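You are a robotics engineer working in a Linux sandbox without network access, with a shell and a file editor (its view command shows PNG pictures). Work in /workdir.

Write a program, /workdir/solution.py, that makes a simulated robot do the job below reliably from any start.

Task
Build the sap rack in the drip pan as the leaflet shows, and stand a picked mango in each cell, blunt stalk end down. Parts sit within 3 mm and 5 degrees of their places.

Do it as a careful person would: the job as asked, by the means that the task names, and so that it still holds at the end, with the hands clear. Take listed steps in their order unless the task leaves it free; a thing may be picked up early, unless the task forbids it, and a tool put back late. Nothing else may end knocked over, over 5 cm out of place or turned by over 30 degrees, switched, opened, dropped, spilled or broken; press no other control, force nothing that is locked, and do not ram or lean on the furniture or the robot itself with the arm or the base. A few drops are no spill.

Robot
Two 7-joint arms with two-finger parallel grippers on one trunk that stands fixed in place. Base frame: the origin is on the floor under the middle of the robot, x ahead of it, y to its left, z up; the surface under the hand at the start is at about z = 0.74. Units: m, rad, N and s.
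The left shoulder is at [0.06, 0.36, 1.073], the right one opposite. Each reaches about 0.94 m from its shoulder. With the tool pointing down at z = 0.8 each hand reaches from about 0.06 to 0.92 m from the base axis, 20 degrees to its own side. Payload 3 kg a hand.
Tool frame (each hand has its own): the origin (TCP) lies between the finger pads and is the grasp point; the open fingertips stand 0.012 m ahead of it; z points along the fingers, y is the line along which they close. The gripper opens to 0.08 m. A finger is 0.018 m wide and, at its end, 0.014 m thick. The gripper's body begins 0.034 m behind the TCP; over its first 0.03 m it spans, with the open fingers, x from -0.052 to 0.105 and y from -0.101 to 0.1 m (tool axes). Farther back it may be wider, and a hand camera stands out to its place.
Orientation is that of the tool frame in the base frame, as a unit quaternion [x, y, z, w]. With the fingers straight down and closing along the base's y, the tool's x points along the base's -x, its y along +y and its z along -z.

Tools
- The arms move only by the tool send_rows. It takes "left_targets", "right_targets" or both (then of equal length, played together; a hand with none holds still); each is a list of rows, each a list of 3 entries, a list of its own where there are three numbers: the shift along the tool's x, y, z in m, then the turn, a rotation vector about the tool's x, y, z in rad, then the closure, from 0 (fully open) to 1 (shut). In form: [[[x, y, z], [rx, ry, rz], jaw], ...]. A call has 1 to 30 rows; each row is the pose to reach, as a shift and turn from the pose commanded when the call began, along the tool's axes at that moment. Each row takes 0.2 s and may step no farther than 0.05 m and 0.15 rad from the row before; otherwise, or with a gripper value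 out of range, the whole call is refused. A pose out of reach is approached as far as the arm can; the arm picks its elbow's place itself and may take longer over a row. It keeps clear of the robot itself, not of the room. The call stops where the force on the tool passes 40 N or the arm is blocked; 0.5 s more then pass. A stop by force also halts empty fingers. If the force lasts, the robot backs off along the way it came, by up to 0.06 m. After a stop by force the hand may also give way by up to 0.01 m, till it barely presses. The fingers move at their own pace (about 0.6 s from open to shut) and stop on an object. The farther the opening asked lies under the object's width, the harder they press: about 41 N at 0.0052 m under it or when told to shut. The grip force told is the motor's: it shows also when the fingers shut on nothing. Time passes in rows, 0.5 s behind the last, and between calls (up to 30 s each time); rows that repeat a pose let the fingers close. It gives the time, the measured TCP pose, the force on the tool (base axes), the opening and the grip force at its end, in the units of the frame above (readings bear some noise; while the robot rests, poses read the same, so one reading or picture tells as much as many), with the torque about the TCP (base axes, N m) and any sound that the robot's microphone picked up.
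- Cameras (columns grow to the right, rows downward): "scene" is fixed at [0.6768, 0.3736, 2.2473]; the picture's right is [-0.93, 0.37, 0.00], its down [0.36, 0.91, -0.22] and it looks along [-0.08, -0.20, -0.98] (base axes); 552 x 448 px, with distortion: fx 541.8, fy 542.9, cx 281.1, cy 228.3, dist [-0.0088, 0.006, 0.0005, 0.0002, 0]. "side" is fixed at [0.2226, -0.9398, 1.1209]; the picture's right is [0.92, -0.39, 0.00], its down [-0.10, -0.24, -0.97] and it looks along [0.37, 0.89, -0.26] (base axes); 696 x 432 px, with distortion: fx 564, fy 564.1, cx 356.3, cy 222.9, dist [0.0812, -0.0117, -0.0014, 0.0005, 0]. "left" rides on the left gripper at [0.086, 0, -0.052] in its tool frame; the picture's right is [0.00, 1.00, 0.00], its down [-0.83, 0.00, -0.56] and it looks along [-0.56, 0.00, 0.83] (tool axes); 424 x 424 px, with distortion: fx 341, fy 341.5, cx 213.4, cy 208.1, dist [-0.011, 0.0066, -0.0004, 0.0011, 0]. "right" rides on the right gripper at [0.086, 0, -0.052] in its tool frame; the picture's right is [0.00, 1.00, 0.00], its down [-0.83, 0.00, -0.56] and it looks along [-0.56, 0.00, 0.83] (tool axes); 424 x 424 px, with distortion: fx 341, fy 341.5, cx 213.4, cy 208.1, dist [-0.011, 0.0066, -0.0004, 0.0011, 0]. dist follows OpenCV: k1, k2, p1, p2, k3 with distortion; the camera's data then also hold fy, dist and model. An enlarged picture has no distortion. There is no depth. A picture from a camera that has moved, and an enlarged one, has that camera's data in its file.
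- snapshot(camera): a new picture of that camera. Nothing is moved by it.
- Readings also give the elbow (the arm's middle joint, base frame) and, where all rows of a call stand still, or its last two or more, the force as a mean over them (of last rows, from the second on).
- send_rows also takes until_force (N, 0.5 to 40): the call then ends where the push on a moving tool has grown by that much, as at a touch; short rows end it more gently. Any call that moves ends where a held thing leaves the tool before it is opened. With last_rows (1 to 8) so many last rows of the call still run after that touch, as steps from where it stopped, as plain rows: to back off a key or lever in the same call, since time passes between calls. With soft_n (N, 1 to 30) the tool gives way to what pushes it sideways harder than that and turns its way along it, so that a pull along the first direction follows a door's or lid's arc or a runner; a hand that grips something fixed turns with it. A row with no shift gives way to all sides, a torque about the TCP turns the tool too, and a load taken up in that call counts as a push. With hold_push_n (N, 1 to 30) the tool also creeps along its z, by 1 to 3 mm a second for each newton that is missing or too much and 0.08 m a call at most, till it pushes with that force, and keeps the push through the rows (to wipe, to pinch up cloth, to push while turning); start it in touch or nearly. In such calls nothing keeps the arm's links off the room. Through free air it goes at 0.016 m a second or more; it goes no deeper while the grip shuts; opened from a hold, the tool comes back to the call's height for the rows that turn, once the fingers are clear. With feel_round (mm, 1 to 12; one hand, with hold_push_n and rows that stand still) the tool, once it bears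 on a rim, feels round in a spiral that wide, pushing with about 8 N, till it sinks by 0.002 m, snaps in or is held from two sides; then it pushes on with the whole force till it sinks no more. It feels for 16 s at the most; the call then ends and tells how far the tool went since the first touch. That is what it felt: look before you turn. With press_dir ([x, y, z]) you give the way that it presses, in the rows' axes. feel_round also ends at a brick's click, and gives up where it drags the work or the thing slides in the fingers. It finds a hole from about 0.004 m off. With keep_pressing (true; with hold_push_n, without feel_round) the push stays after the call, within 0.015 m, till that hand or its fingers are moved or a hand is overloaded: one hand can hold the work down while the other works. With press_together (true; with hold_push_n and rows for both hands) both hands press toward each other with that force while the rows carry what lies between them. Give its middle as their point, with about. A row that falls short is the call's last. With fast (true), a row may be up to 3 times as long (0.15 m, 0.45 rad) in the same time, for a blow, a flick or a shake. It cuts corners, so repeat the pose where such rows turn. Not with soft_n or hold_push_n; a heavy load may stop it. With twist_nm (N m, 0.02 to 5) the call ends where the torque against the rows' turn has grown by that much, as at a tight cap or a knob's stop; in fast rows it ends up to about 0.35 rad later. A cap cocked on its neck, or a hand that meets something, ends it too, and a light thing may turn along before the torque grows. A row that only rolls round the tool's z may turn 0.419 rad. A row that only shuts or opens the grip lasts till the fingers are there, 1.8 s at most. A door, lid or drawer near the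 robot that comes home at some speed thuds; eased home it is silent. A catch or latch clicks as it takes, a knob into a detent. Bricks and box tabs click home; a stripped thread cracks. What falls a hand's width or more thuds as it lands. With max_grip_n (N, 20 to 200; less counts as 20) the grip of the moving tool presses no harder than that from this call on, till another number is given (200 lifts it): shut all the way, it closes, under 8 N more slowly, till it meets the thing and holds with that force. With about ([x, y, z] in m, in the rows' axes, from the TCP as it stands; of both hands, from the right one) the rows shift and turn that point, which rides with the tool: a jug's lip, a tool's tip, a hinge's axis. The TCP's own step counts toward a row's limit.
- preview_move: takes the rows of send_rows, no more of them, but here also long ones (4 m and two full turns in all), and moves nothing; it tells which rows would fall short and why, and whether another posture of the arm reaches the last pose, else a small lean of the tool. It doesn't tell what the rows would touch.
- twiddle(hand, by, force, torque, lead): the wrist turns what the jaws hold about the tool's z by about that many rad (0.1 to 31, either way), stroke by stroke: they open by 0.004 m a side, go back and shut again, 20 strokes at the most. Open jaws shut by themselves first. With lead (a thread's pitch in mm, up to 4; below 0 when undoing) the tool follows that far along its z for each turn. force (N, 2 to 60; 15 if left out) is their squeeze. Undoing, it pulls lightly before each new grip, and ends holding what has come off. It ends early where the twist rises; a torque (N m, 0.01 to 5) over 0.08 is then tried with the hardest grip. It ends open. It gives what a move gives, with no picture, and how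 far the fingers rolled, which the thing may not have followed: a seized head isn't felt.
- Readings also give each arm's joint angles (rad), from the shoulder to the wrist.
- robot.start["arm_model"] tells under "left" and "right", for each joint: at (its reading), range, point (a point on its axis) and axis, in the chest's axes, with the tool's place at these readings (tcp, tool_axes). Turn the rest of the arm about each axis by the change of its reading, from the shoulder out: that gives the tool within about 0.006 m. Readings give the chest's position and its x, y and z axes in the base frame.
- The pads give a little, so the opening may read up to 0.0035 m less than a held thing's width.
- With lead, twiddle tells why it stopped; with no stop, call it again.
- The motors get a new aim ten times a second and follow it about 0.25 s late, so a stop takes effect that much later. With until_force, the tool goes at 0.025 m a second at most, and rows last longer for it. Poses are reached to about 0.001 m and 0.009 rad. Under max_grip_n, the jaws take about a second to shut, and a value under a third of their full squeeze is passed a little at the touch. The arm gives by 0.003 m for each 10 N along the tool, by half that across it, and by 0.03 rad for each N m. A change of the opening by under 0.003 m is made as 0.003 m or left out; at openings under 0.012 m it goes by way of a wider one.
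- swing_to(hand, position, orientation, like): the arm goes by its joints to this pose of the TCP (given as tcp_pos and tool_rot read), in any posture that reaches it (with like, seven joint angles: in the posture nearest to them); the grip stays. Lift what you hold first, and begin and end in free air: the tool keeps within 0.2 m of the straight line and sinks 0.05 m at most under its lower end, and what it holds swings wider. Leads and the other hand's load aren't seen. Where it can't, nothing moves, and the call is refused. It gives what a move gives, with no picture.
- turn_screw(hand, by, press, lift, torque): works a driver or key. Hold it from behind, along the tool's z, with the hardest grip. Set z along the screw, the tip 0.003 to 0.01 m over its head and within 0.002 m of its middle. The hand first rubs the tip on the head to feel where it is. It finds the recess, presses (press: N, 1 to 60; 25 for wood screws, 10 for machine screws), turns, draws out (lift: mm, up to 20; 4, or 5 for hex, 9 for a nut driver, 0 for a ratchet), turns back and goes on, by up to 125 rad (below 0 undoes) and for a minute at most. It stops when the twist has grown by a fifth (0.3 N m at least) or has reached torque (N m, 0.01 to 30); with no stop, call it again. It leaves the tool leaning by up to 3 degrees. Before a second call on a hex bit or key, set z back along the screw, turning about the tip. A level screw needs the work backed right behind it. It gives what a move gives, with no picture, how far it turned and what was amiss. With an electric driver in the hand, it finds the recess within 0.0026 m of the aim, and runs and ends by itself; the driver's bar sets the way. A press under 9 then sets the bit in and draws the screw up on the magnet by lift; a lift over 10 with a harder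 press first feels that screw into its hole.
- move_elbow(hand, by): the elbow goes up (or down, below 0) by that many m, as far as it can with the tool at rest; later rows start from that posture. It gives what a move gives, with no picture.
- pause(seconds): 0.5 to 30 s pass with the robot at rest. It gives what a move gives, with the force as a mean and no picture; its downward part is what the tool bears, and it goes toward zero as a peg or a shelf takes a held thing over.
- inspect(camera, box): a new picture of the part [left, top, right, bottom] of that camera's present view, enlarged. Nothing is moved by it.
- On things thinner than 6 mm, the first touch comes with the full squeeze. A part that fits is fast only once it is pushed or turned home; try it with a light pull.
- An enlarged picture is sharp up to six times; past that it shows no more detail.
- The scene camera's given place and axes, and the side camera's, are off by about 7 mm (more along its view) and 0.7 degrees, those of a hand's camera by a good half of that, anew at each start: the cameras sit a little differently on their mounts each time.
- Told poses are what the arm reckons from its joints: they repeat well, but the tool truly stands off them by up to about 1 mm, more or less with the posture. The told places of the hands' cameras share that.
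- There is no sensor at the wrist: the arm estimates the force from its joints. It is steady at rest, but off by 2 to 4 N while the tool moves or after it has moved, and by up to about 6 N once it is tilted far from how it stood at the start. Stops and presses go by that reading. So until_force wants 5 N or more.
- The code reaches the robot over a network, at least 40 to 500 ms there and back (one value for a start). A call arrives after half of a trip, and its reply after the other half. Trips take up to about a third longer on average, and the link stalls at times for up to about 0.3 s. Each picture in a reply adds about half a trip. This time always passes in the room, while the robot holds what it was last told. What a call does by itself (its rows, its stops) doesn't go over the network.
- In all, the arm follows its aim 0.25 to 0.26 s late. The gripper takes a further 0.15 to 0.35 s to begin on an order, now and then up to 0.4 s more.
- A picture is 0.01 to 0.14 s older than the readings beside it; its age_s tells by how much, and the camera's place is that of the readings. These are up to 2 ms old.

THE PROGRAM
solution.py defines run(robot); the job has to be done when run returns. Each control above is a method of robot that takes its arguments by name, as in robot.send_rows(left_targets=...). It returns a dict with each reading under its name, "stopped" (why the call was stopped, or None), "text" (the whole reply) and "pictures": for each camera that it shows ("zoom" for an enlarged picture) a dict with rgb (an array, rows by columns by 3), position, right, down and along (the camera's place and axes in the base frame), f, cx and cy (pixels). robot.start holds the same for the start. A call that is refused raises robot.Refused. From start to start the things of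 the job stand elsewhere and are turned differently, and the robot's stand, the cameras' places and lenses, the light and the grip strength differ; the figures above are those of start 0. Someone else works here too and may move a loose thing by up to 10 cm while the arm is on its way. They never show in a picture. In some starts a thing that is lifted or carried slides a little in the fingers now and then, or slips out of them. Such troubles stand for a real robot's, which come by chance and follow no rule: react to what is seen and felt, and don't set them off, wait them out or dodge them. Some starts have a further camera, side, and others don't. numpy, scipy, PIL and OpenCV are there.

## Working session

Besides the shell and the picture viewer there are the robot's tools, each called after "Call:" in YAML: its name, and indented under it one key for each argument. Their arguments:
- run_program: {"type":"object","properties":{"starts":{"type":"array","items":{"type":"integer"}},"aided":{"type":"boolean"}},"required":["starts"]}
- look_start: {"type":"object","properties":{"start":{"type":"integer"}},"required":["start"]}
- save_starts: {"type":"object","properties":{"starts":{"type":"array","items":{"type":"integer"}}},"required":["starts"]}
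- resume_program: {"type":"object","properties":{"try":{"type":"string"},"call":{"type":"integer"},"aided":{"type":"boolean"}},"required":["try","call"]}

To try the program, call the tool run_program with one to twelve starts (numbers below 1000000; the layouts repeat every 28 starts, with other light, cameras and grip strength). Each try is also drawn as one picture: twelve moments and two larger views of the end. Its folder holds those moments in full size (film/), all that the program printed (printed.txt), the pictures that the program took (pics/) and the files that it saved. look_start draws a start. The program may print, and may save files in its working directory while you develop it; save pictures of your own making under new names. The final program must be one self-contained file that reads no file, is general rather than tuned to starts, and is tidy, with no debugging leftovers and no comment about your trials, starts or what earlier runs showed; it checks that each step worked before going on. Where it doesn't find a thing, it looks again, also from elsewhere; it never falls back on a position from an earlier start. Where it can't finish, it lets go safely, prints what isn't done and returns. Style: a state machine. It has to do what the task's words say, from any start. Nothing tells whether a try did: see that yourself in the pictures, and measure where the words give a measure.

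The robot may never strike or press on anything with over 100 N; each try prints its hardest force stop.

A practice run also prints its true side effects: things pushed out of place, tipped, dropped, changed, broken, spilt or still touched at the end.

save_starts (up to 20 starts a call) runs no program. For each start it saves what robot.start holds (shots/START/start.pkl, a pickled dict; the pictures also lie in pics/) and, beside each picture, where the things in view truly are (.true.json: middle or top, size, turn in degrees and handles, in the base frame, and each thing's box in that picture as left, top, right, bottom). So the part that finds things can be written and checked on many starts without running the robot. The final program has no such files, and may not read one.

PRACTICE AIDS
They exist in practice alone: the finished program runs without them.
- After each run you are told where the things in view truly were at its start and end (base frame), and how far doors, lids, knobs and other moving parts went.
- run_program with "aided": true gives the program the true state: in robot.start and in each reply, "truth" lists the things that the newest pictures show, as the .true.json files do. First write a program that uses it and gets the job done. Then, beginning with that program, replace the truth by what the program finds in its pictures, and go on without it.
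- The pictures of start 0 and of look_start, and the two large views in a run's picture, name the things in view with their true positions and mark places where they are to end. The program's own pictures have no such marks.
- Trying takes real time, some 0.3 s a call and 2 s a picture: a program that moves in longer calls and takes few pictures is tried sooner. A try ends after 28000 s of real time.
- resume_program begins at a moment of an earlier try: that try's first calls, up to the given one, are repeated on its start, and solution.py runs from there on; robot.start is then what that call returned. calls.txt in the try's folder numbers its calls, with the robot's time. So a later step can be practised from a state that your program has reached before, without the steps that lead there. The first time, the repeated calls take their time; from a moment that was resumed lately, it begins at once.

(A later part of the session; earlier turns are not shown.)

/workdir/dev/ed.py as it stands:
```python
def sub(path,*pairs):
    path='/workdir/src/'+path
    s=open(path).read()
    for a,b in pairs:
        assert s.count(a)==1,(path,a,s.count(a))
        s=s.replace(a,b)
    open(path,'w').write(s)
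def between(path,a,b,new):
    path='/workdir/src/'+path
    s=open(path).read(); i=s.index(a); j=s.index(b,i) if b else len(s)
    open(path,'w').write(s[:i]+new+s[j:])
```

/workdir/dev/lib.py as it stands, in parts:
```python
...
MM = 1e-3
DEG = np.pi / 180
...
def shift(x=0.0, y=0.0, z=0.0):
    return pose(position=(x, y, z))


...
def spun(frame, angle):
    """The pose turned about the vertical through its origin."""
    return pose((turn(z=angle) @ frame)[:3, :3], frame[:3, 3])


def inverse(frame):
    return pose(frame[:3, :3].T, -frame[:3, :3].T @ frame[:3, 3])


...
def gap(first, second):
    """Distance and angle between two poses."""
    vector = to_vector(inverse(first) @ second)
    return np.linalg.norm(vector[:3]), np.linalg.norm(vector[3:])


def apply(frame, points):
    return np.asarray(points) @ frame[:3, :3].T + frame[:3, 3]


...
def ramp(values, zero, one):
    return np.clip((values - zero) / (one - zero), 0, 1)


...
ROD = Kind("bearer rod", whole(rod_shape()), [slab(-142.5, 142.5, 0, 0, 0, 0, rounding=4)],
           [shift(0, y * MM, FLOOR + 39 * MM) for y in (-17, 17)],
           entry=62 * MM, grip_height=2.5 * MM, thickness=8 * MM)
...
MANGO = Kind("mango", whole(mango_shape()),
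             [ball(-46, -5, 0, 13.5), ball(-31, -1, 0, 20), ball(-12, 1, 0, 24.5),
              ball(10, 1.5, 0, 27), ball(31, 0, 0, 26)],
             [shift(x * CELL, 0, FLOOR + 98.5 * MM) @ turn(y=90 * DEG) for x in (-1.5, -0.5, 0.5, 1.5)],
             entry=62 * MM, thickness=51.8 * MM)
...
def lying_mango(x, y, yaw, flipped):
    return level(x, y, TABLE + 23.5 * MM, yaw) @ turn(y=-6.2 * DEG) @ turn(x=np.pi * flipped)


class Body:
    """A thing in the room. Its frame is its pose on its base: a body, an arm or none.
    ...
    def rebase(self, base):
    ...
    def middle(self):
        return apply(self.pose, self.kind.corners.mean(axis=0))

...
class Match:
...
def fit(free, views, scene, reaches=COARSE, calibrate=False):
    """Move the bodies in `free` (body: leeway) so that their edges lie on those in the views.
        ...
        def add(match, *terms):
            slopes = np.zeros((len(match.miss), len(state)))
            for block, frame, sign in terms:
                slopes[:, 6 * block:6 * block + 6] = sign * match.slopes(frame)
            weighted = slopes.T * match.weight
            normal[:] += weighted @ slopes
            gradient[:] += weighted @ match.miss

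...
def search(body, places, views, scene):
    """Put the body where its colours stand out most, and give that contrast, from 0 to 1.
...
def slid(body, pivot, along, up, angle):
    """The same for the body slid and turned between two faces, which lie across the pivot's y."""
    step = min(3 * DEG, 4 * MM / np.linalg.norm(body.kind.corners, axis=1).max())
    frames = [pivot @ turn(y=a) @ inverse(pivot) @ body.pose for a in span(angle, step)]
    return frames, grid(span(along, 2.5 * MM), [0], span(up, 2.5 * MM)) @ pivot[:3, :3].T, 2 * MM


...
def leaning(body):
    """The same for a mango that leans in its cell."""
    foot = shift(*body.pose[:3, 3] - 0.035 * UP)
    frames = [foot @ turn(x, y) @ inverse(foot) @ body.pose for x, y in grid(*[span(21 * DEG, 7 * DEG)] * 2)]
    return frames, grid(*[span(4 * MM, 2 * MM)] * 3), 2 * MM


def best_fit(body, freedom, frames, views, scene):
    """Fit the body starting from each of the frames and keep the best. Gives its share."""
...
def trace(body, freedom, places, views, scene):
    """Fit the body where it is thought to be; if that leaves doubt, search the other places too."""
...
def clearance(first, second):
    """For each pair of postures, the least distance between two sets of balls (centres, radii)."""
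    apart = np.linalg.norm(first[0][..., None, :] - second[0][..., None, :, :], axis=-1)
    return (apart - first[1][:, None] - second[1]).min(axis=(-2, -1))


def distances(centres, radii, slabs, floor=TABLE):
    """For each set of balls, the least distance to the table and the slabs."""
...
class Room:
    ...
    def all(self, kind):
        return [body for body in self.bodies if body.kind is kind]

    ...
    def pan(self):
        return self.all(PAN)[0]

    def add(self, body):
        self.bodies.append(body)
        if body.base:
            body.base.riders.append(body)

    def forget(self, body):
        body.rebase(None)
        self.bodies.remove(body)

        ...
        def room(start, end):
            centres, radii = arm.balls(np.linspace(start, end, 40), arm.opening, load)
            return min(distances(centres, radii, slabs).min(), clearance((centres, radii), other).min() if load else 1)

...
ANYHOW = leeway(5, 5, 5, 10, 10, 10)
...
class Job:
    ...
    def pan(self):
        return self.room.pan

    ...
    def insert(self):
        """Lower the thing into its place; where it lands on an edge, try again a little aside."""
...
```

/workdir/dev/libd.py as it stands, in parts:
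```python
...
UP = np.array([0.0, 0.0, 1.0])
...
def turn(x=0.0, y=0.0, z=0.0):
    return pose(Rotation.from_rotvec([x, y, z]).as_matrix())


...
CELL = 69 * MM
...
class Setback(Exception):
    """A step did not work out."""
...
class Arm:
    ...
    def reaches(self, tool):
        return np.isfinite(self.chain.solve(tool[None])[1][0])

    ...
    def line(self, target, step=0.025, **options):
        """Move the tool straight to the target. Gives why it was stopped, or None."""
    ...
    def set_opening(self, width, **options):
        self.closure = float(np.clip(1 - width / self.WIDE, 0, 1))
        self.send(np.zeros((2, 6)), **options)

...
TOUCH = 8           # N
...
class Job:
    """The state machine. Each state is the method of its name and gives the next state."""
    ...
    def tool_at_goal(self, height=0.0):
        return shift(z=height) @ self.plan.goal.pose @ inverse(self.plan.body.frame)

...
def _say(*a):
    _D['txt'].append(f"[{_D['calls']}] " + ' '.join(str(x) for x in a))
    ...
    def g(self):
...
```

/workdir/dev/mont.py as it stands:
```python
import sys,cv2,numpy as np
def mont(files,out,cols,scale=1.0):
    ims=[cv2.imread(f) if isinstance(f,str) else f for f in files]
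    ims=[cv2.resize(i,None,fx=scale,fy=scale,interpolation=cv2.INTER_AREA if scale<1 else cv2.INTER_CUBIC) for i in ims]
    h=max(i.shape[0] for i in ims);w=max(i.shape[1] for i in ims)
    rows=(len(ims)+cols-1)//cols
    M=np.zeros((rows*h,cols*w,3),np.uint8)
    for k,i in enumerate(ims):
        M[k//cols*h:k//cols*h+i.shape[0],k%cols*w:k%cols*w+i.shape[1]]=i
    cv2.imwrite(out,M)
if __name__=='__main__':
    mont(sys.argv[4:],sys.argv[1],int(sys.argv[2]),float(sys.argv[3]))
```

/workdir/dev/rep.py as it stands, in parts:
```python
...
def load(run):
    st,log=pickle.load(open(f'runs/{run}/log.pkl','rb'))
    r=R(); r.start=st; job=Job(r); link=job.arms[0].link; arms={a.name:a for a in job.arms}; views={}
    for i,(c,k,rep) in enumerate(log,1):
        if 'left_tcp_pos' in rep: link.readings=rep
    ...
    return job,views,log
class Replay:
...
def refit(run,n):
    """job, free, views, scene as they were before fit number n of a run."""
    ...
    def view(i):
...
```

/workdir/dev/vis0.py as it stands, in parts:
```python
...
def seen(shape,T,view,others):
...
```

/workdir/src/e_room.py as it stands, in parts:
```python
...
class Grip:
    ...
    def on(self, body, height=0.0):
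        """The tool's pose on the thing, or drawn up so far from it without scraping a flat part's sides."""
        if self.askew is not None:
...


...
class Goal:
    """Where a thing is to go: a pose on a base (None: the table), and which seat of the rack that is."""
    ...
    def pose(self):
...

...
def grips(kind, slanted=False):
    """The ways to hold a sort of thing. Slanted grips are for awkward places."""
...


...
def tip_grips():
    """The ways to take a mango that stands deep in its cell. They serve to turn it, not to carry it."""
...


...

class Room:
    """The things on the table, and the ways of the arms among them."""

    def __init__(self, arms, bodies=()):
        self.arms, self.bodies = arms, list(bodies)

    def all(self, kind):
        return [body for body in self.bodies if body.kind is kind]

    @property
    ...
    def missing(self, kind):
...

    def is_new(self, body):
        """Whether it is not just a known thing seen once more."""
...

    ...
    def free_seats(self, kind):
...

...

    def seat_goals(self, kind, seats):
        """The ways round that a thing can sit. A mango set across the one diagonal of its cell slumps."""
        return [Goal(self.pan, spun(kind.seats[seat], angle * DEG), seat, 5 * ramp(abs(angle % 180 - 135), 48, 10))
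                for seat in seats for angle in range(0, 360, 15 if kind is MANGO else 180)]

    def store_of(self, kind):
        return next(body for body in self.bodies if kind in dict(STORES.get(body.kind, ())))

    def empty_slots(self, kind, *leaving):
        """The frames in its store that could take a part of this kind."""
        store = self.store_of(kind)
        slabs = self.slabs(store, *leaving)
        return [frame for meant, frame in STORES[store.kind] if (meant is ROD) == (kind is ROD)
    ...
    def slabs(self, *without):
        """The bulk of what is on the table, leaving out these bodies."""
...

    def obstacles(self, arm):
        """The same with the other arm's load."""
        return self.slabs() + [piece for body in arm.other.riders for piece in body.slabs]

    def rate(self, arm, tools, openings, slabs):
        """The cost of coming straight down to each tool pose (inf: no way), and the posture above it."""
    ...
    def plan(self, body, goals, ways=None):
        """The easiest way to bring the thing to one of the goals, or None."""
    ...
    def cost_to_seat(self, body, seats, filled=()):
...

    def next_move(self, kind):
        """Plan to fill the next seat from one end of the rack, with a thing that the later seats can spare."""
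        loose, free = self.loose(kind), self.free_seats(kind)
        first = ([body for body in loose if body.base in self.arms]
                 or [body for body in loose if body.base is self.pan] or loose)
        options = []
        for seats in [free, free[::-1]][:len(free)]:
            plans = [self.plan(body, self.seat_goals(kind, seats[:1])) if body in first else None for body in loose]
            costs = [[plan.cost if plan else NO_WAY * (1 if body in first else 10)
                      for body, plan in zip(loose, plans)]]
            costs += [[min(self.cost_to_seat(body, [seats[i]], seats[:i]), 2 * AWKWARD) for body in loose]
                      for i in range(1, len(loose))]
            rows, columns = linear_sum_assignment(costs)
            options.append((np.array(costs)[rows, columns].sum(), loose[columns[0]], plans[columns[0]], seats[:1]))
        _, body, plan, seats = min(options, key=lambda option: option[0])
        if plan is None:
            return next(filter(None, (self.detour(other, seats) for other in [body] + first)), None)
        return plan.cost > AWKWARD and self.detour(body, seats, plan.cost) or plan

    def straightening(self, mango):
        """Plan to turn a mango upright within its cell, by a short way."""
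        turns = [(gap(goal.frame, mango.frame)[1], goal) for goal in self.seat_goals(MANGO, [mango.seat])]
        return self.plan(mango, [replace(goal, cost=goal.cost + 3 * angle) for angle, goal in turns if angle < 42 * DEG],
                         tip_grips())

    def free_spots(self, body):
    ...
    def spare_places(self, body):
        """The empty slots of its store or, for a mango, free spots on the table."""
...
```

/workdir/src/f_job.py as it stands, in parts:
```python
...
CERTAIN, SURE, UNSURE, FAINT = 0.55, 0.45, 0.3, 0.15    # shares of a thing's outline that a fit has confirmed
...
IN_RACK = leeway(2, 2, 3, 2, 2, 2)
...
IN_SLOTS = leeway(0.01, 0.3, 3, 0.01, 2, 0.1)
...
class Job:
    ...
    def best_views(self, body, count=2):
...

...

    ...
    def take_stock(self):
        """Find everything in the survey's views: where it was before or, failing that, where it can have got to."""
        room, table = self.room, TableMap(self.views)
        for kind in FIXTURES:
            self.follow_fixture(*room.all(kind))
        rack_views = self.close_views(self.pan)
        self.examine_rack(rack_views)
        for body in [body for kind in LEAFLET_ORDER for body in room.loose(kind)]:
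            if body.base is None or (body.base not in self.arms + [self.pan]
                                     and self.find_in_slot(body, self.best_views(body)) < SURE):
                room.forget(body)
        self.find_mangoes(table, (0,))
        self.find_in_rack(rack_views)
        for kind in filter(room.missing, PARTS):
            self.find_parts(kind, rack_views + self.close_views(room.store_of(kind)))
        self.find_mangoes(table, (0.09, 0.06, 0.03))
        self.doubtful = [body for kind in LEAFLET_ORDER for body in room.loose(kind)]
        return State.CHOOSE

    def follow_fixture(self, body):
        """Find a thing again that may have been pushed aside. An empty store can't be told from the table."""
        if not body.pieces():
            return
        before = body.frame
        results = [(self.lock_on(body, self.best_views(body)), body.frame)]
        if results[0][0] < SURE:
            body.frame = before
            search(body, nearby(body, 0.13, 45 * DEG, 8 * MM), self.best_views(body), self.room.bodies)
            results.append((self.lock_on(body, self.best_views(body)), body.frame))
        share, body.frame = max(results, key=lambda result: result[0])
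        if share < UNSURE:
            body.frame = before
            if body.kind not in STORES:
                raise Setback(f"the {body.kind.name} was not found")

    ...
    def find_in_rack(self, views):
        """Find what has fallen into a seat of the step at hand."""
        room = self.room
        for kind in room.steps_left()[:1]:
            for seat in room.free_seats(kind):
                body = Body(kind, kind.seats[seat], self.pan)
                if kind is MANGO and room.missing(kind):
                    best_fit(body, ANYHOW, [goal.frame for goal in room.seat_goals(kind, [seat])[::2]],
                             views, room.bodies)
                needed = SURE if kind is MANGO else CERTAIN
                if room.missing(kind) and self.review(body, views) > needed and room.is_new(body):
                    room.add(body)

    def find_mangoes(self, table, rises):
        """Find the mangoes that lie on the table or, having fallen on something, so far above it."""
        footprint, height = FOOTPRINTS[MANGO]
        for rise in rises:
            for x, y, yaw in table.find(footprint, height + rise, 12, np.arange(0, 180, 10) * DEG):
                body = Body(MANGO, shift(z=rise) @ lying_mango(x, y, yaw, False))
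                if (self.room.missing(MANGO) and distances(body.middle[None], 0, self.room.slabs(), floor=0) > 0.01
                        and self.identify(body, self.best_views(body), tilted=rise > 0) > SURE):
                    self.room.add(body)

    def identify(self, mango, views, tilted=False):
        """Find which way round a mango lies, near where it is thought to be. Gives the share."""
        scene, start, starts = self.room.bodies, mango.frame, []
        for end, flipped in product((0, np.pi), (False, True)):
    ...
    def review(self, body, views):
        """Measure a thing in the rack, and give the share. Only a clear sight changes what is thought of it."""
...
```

View /tmp/m.png

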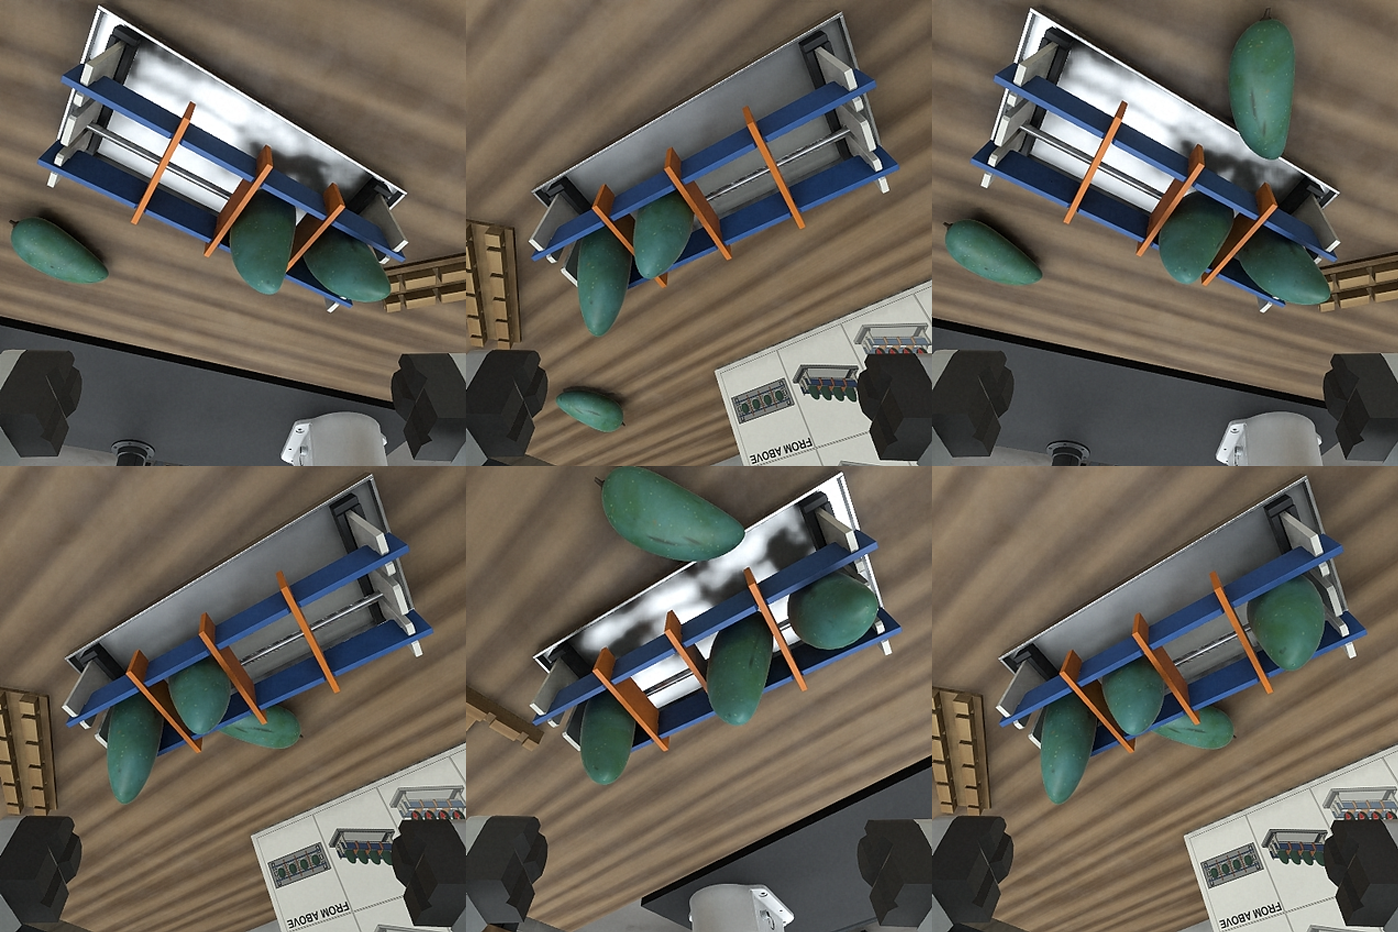

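```bash
cd /workdir; cat > dev/t12.py <<'EOF'
# dataset: close views of the rack with the true mangoes -> /tmp/cells_RUN.pkl ; evaluates a multi-start fit
import sys; sys.path.insert(0,'/workdir/dev')
from rep import *
import time
def true_lean(t):
    h=(t['foot_top_z'][1]-t['foot_top_z'][0])/MM; c=abs(np.cos(t['tilt']*DEG)); a=np.linspace(0,0.43,44)
    e=abs(118*np.sqrt(1-a**2-c**2)+56*a+50*c-h); return np.degrees(np.arcsin(np.hypot(a[e.argmin()],c)))
def cases(run):
    fits=pickle.load(open(f'runs/{run}/fits.pkl','rb')); seen=set(); last=None
    for n,F in fits.items():
        calls=tuple(i for i,_ in F['views'])
        if len(calls)==2 and calls not in seen and calls[-1]==F['call'] and any(F['bodies'][i][0]=='mango' for i in F['free']) and sum(b[0]=='cell divider' and b[3] is not None for b in F['bodies'])==3:
            job,free,views,B=refit(run,n)
            if views[0].arm is not views[1].arm: continue
            seen.add(calls); pan=job.pan
            T={}
            for i in calls:
                for t in job.log[i-1][2]['truth']:
                    if 'mango' in t['name']:
                        p=apply(inverse(pan.pose),t['centre'])/MM
                        if abs(p[1])<30 and abs(p[0])<135 and 80<p[2]<115: T[int((p[0]+138)//69)]=(p,true_lean(t))
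            key=str({k:v[0].round().tolist() for k,v in sorted(T.items())})
            key=sorted((k,round(v[1]/4)) for k,v in T.items())
            if key==last: continue
            last=key
            for m in job.room.all(MANGO): job.room.forget(m)
            yield n,job,views,T
if __name__=='__main__':
  for run in sys.argv[1:]:
    for n,job,views,T in cases(run):
        out=[]; t0=time.time()
        for seat in range(4):
            m=Body(MANGO,MANGO.seats[seat],job.pan); rs=[]
            for a in range(0,360,45):
                m.frame=shift(z=-4*MM)@spun(MANGO.seats[seat],a*DEG)
                search(m,leaning(m),views,job.room.bodies)
                rs.append((fit({m:ANYHOW},views,job.room.bodies)[m],m.frame))
            s,m.frame=max(rs,key=lambda r:r[0]); l=np.degrees(np.arccos(-m.frame[2,0]))
            out.append(f'{s:.2f} L{l:.0f}/{T[seat][1]:.0f} e{np.linalg.norm(m.frame[:3,3]/MM-T[seat][0]):.0f}' if seat in T else f'({s:.2f})')
            if s>0.45: job.room.add(m)
        print(run[9:],n,' | '.join(out),f'{time.time()-t0:.0f}s',flush=True)
EOF
python3 dev/t12.py 050_start168 050_start172 050_start179 > /tmp/a.txt 2>&1 & python3 dev/t12.py 050_start170 050_start175 050_start183 > /tmp/b.txt 2>&1; wait; cat /tmp/a.txt /tmp/b.txt
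```

```text
168 257 0.89 L14/15 e1 | 0.87 L9/9 e2 | (0.08) | (0.06) 8s
168 327 0.84 L15/15 e1 | 0.75 L19/20 e1 | (0.16) | (0.06) 8s
168 398 0.70 L14/15 e1 | 0.72 L19/21 e1 | (0.17) | 0.79 L8/7 e1 8s
172 239 (0.01) | (0.01) | (0.15) | 0.89 L17/17 e1 10s
172 673 (0.06) | 0.65 L8/7 e2 | 0.87 L6/6 e2 | 0.88 L15/14 e2 10s
172 794 0.83 L8/9 e1 | 0.63 L9/7 e1 | 0.84 L6/6 e2 | 0.86 L15/14 e2 10s
179 227 (0.15) | (0.09) | (0.01) | 0.75 L8/7 e1 9s
179 354 (0.17) | (0.09) | 0.67 L5/5 e1 | 0.78 L7/8 e1 8s
179 467 (0.00) | 0.83 L5/4 e1 | 0.69 L6/5 e1 | 0.71 L9/9 e2 9s
179 568 0.80 L7/6 e1 | 0.80 L5/4 e2 | 0.66 L6/5 e2 | 0.69 L10/9 e1 9s
179 659 0.86 L7/6 e2 | 0.81 L5/4 e1 | 0.69 L6/5 e2 | 0.76 L2/2 e1 8s
170 241 (0.00) | (0.07) | (0.08) | 0.79 L10/9 e1 8s
170 370 (0.00) | (0.07) | 0.82 L18/9 e5 | 0.79 L9/9 e2 8s
170 483 (0.14) | 0.83 L21/17 e1 | 0.77 L9/8 e2 | 0.78 L8/9 e1 8s
170 590 0.72 L10/10 e2 | 0.84 L21/17 e1 | 0.77 L8/8 e1 | 0.80 L10/9 e2 11s
170 924 0.78 L14/10 e2 | 0.83 L21/20 e2 | 0.72 L4/3 e2 | 0.79 L9/9 e1 10s
175 263 0.81 L7/6 e1 | 0.83 L14/13 e1 | (0.21) | (0.00) 13s
175 422 0.84 L7/6 e2 | 0.68 L19/21 e2 | 0.71 L5/5 e2 | (0.00) 9s
175 518 0.82 L7/7 e2 | 0.71 L19/21 e2 | 0.67 L5/5 e2 | 0.65 L13/11 e2 12s
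183 247 (0.05) | (0.07) | (0.01) | 0.70 L14/15 e1 11s
183 388 (0.02) | 0.85 L6/6 e2 | 0.68 L6/6 e1 | 0.65 L14/13 e1 8s
183 487 0.91 L7/6 e2 | 0.84 L7/6 e2 | 0.60 L6/6 e2 | 0.63 L14/13 e1 8s
```

```bash
cd /workdir/dev; python3 - <<'EOF'
from ed import *
sub('f_job.py',
('''        self.find_mangoes(table, (0,))
        self.find_in_rack(rack_views)
''','''        self.find_in_rack(rack_views)
        self.find_mangoes(table, (0,))
'''),
('''                if kind is MANGO and room.missing(kind):
                    best_fit(body, ANYHOW, [goal.frame for goal in room.seat_goals(kind, [seat])[::2]],
                             views, room.bodies)
                needed = SURE if kind is MANGO else CERTAIN
                if room.missing(kind) and self.review(body, views) > needed and room.is_new(body):
                    room.add(body)
''','''                needed = SURE if kind is MANGO else CERTAIN
                if room.missing(kind) and self.review(body, views) > needed and room.is_new(body):
                    room.add(body)

    def find_in_cell(self, mango, views):
        """Measure a mango in the rack; if that leaves doubt, try it every way round in its cell. Gives the share."""
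        scene = self.room.bodies
        share = fit({mango: ANYHOW}, views, scene)[mango]
        if share < 0.8:
            starts, seat = [mango.frame], min(MANGO.seats, key=lambda frame: gap(frame, mango.frame)[0])
            for angle in range(0, 360, 45):
                mango.frame = shift(z=-4 * MM) @ spun(seat, angle * DEG)
                search(mango, leaning(mango), views, scene)
                starts.append(mango.frame)
            share = best_fit(mango, ANYHOW, starts, views, scene)
        return share
'''),
('''                if (self.room.missing(MANGO) and distances(body.middle[None], 0, self.room.slabs(), floor=0) > 0.01
                        and self.identify(body, self.best_views(body), tilted=rise > 0) > SURE):
                    self.room.add(body)
''','''                if (self.room.missing(MANGO) and self.room.clearance(body) > 10 * MM
                        and self.identify(body, self.best_views(body), tilted=rise > 0) > SURE
                        and self.room.clearance(body) > 18 * MM):
                    self.room.add(body)
'''),
('''        before = body.frame
        if body.kind is MANGO:
            freedom, places = ANYHOW, leaning(body)
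        elif body.kind is ROD:
            freedom, places = IN_SLOTS, slid(body, body.pose, 0, 35 * MM, 13 * DEG)
        else:
            freedom, places = IN_RACK, slid(body, body.pose, 15 * MM, 20 * MM, 9 * DEG)
        share = trace(body, freedom, places, views, self.room.bodies)
''','''        before, scene = body.frame, self.room.bodies
        if body.kind is MANGO:
            share = self.find_in_cell(body, views)
        elif body.kind is ROD:
            share = trace(body, IN_SLOTS, slid(body, body.pose, 0, 35 * MM, 13 * DEG), views, scene)
        else:
            share = trace(body, IN_RACK, slid(body, body.pose, 15 * MM, 20 * MM, 9 * DEG), views, scene)
'''))
sub('e_room.py',
('''    def obstacles(self, arm):
''','''    def clearance(self, body):
        """How far the middle of a thing is from all else on the table."""
        return distances(body.middle[None], 0, self.slabs(body), floor=0)

    def obstacles(self, arm):
'''),
('''        return self.plan(mango, [replace(goal, cost=goal.cost + 3 * angle) for angle, goal in turns if angle < 42 * DEG],
                         tip_grips())
''','''        goals = [replace(goal, cost=goal.cost + 3 * angle) for angle, goal in turns if angle < 42 * DEG]
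        return self.plan(mango, goals, tip_grips())
'''))
EOF
cd ..; ./build.sh debug; cat > dev/t13.py <<'EOF'
import sys; sys.path.insert(0,'/workdir/dev')
from rep import *
import time
run='050_start168'
fits=pickle.load(open(f'runs/{run}/fits.pkl','rb'))
n=max(k for k,F in fits.items() if F['call']==671 and any(F['bodies'][i][0]=='mango' for i in F['free']))
job,free,views,B=refit(run,n+0); room=job.room
for m in room.all(MANGO): room.forget(m)
V=[job.view(667),job.view(671)]
job.find_in_rack(V)
print([(m.seat,(m.frame[:3,3]/MM).round(),round(np.degrees(np.arccos(-m.frame[2,0])))) for m in room.all(MANGO)])
m=Body(MANGO,lying_mango(.618,-.052,30*DEG,False)); room.add(m)
for arm in job.arms:
    for sl in (False,True):
        W=grips(MANGO,sl); c,_=room.rate(arm,[w.on(m) for w in W],[w.width+w.play for w in W],room.slabs(m)); print(arm.name,sl,np.isfinite(c).sum(),len(W))
print('next',room.next_move(MANGO) is not None)
G=room.spare_places(m); print('spare',len(G),[round(room.cost_to_seat(Body(MANGO,g.resting),[2])) for g in G])
for s in range(4):
    W=grips(MANGO); out=[]
    for arm in job.arms:
        r2=Room(job.arms,[b for b in room.bodies if b.kind is not MANGO]+[Body(MANGO,MANGO.seats[k],room.pan) for k in range(4) if k!=s])
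        P=[(w,g) for w in W for g in room.seat_goals(MANGO,[s])]
        c,_=r2.rate(arm,[g.pose@w.frame for w,g in P],[w.width+7*MM for w,g in P],r2.slabs()); out.append(int(np.isfinite(c).sum()))
    print('seat',s,'between upright neighbours',out,len(P))
out=[]
for arm in job.arms:
    P=[(w,g) for w in W for g in room.seat_goals(MANGO,[2])]
    c,_=room.rate(arm,[g.pose@w.frame for w,g in P],[w.width+7*MM for w,g in P],room.slabs(m)); out.append(int(np.isfinite(c).sum()))
print('real neighbours',out)
EOF
python3 dev/t13.py
```

```text
[(0, array([-110.,   -7.,   98.]), 14), (1, array([-30.,   7.,  95.]), 19), (3, array([103.,   7.,  99.]), 8)]
right False 0 24
right True 14 1850
left False 0 24
left True 14 1850
next False
spare 30 [50, 50, 50, 50, 50, 50, 50, 50, 50, 50, 50, 50, 50, 50, 50, 50, 50, 50, 50, 50, 50, 50, 50, 50, 50, 50, 50, 50, 50, 50]
seat 0 between upright neighbours [130, 23] 576
seat 1 between upright neighbours [0, 0] 576
seat 2 between upright neighbours [0, 0] 576
seat 3 between upright neighbours [3, 138] 576
real neighbours [0, 0]
```

```bash
cd /workdir/dev; python3 - <<'EOF'
from ed import *
between('e_room.py','    def seat_goals(self, kind, seats):','    def store_of(self, kind):',
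'''    def seat_goals(self, kind, seats):
        """The ways round that a thing can sit. A mango set across the one diagonal of its cell slumps.

        Between two mangoes the fingers can't get all the way down, so there it may be let go a little higher.
        """
        free = self.free_seats(kind)
        return [Goal(self.pan, shift(z=rise * MM) @ spun(kind.seats[seat], angle * DEG), seat,
                     5 * ramp(abs(angle % 180 - 135), 48, 10) + rise / 6)
                for seat in seats for angle in range(0, 360, 15 if kind is MANGO else 180)
                for rise in ((0, 12, 24, 36) if seat in free and hemmed_in(kind, seat, free) else (0,))]

''')
sub('e_room.py',
('''class Room:
''','''def hemmed_in(kind, seat, free):
    """Whether a seat is a cell between two mangoes while only these seats are free."""
    return kind is MANGO and all(0 <= other < len(kind.seats) and other not in free for other in (seat - 1, seat + 1))


class Room:
'''),
('''        options = []
        for seats in [free, free[::-1]][:len(free)]:
''','''        orders, options = [free, free[::-1]][:len(free)], []
        gapless = [seats for seats in orders if not any(hemmed_in(kind, seat, seats[i:]) for i, seat in enumerate(seats))]
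        for seats in gapless or orders:
'''))
EOF
cd ..; ./build.sh debug; awk 'length>120' src/*.py; cat > dev/t14.py <<'EOF'
# offline: a cell between two mangoes
import sys; sys.path.insert(0,'/workdir/dev')
from rep import *
for run in sys.argv[1:]:
    fits=pickle.load(open(f'runs/{run}/fits.pkl','rb')); job,free,views,B=refit(run,max(fits)); room=job.room
    if run=='050_start168':
        n=max(k for k,F in fits.items() if F['call']==671 and any(F['bodies'][i][0]=='mango' for i in F['free']))
        job,free,views,B=refit(run,n); room=job.room
        for m in room.all(MANGO): room.forget(m)
        job.find_in_rack([job.view(667),job.view(671)]); room.add(Body(MANGO,lying_mango(.618,-.052,30*DEG,False)))
        p=room.next_move(MANGO); print('168:',p and (p.goal.seat,round(p.cost,1))); continue
    first=[b for b in fits[min(k for k,F in fits.items() if sum(b[0]=='mango' for b in F['bodies'])==4)]['bodies'] if b[0]=='mango']
    out=[]
    for seat in (1,2):
        m=next(m for m in room.all(MANGO) if m.seat==seat); keep=m.frame; m.rebase(None); m.seat=None
        for _,f,_,_ in first[:2]:
            m.frame=f; p=room.next_move(MANGO)
            if p and p.goal.seat is None:
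                m.frame=p.goal.resting; p=room.next_move(MANGO); out.append('det')
            out.append(p and f's{p.goal.seat} c{p.cost:.0f} +{p.goal.frame[2,3]/MM-103.5:.0f}')
        m.rebase(room.pan); m.frame=keep; m.seat=seat
    print(run,out,flush=True)
EOF
python3 dev/t14.py 050_start168 048_start48 048_start50 048_start51 048_start111 & python3 dev/t14.py 048_start52 048_start53 048_start103 048_start113; wait
```

```text
        gapless = [seats for seats in orders if not any(hemmed_in(kind, seat, seats[i:]) for i, seat in enumerate(seats))]
048_start52 ['det', 's1 c5 +24', 'det', 's1 c5 +24', 'det', 's2 c5 +24', 'det', 's2 c5 +24']
168: (None, np.float64(3.1))
048_start48 ['det', 's1 c6 +24', 'det', 's1 c6 +24', 'det', 's2 c6 +24', 'det', 's2 c6 +24']
048_start50 ['s1 c7 +24', 's1 c6 +24', 's2 c7 +24', 's2 c6 +24']
Still running in the background as job /tmp/bash_jobs.1000/a3449d7a4121 (pid 13502).
```

```bash
cat /tmp/bash_jobs.1000/a3449d7a4121/stdout /tmp/bash_jobs.1000/a3449d7a4121/stderr; ps aux | grep t14 | head -3
```

```text
        gapless = [seats for seats in orders if not any(hemmed_in(kind, seat, seats[i:]) for i, seat in enumerate(seats))]
048_start52 ['det', 's1 c5 +24', 'det', 's1 c5 +24', 'det', 's2 c5 +24', 'det', 's2 c5 +24']
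168: (None, np.float64(3.1))
048_start48 ['det', 's1 c6 +24', 'det', 's1 c6 +24', 'det', 's2 c6 +24', 'det', 's2 c6 +24']
048_start50 ['s1 c7 +24', 's1 c6 +24', 's2 c7 +24', 's2 c6 +24']
048_start51 ['s1 c6 +24', 'det', 's1 c5 +24', 'det', 's2 c5 +24', 'det', 's2 c5 +24']
048_start53 ['det', 's1 c5 +12', 'det', 's1 c5 +12', 'det', 's2 c7 +24', 'det', 's2 c7 +24']
agent    13734  0.0  0.0   4320  2688 ?        S    23:29   0:00 grep t14
```

```bash
kill -- -$(cat /tmp/bash_jobs.1000/a3449d7a4121/pid); cd /workdir/dev; python3 - <<'EOF'
from ed import *
between('e_room.py','    def seat_goals(self, kind, seats):','    def store_of(self, kind):',
'''    def seat_goals(self, kind, seats):
        """The ways round that a thing can sit. A mango set across the one diagonal of its cell slumps.

        Between two mangoes the fingers can't get all the way down, so there it is let go a little higher.
        """
        free = self.free_seats(kind)
        return [Goal(self.pan, shift(z=rise * MM) @ spun(kind.seats[seat], angle * DEG), seat,
                     cost + 5 * ramp(abs(angle % 180 - 135), 48, 10))
                for seat in seats for angle in range(0, 360, 15 if kind is MANGO else 180)
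                for rise, cost in (((24, 0), (36, 3)) if hemmed_in(kind, seat, free) else ((0, 0),))]

''')
between('e_room.py','def hemmed_in(','class Room:',
'''def hemmed_in(kind, seat, free):
    """Whether a seat is an empty cell between two mangoes, while only these seats are free."""
    taken = set(range(len(kind.seats))) - set(free)
    return kind is MANGO and seat in free and {seat - 1, seat + 1} <= taken


''')
sub('e_room.py',
('''        gapless = [seats for seats in orders if not any(hemmed_in(kind, seat, seats[i:]) for i, seat in enumerate(seats))]
''','''        gapless = [seats for seats in orders
                   if not any(hemmed_in(kind, seat, seats[i:]) for i, seat in enumerate(seats))]
'''))
EOF
cd ..; ./build.sh debug; awk 'length>120' src/*.py; cat > dev/sab2.py <<'EOF'


# ---- practice only: mangoes slip out over the rack (own cell, or another free one)
_ins0 = Job.insert
_rng = np.random.default_rng(int(_time.time() * 1e3) % 2 ** 31)
_Z = dict(n=0)
_str0 = Room.straightening
def _str(self, mango):
    p = _str0(self, mango)
    _say('NOTE slumped', mango.seat, f'{np.degrees(np.arccos(-mango.frame[2, 0])):.0f}', 'no way' if p is None else '')
    return p
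Room.straightening = _str
def _ins(self):
    arm, body, goal = self.plan.arm, self.plan.body, self.plan.goal
    if body.kind is not MANGO or _Z['n'] >= 3: return _ins0(self)
    _Z['n'] += 1
    other = [s for s in self.room.free_seats(MANGO) if abs(s - goal.seat) == 1]
    step = (other[0] - goal.seat) * CELL if _Z['n'] == 2 and other and WRONG else 0
    d = _rng.uniform(0, 2 * np.pi); foot = shift(*goal.pose[:3, 3] + 0.03 * UP)
    t = shift(*step * self.pan.pose[:3, 0]) @ foot @ turn(6 * DEG * np.cos(d), 6 * DEG * np.sin(d), _rng.uniform(-25, 25) * DEG) @ inverse(foot) @ self.tool_at_goal(0.09)
    if arm.reaches(t): arm.line(shift(z=0.04) @ t); arm.line(t, 5 * MM, until_force=TOUCH)
    _say('NOTE SABOTAGE', goal.seat, step)
    c = arm.closure
    arm.set_opening(arm.opening + 0.016); arm.set_opening(arm.WIDE * (1 - c))
    raise Setback('test drop')
Job.insert = _ins
Job.MOST_LEAN = 10 * DEG
WRONG = True
EOF
cat dev/libd.py dev/sab2.py > solution.py; timeout 400 python3 dev/t14.py 048_start52
```

```text
048_start52 ['det', 's1 c3 +24', 's1 c4 +24', 'det', 's2 c3 +24', 's2 c7 +36']
```

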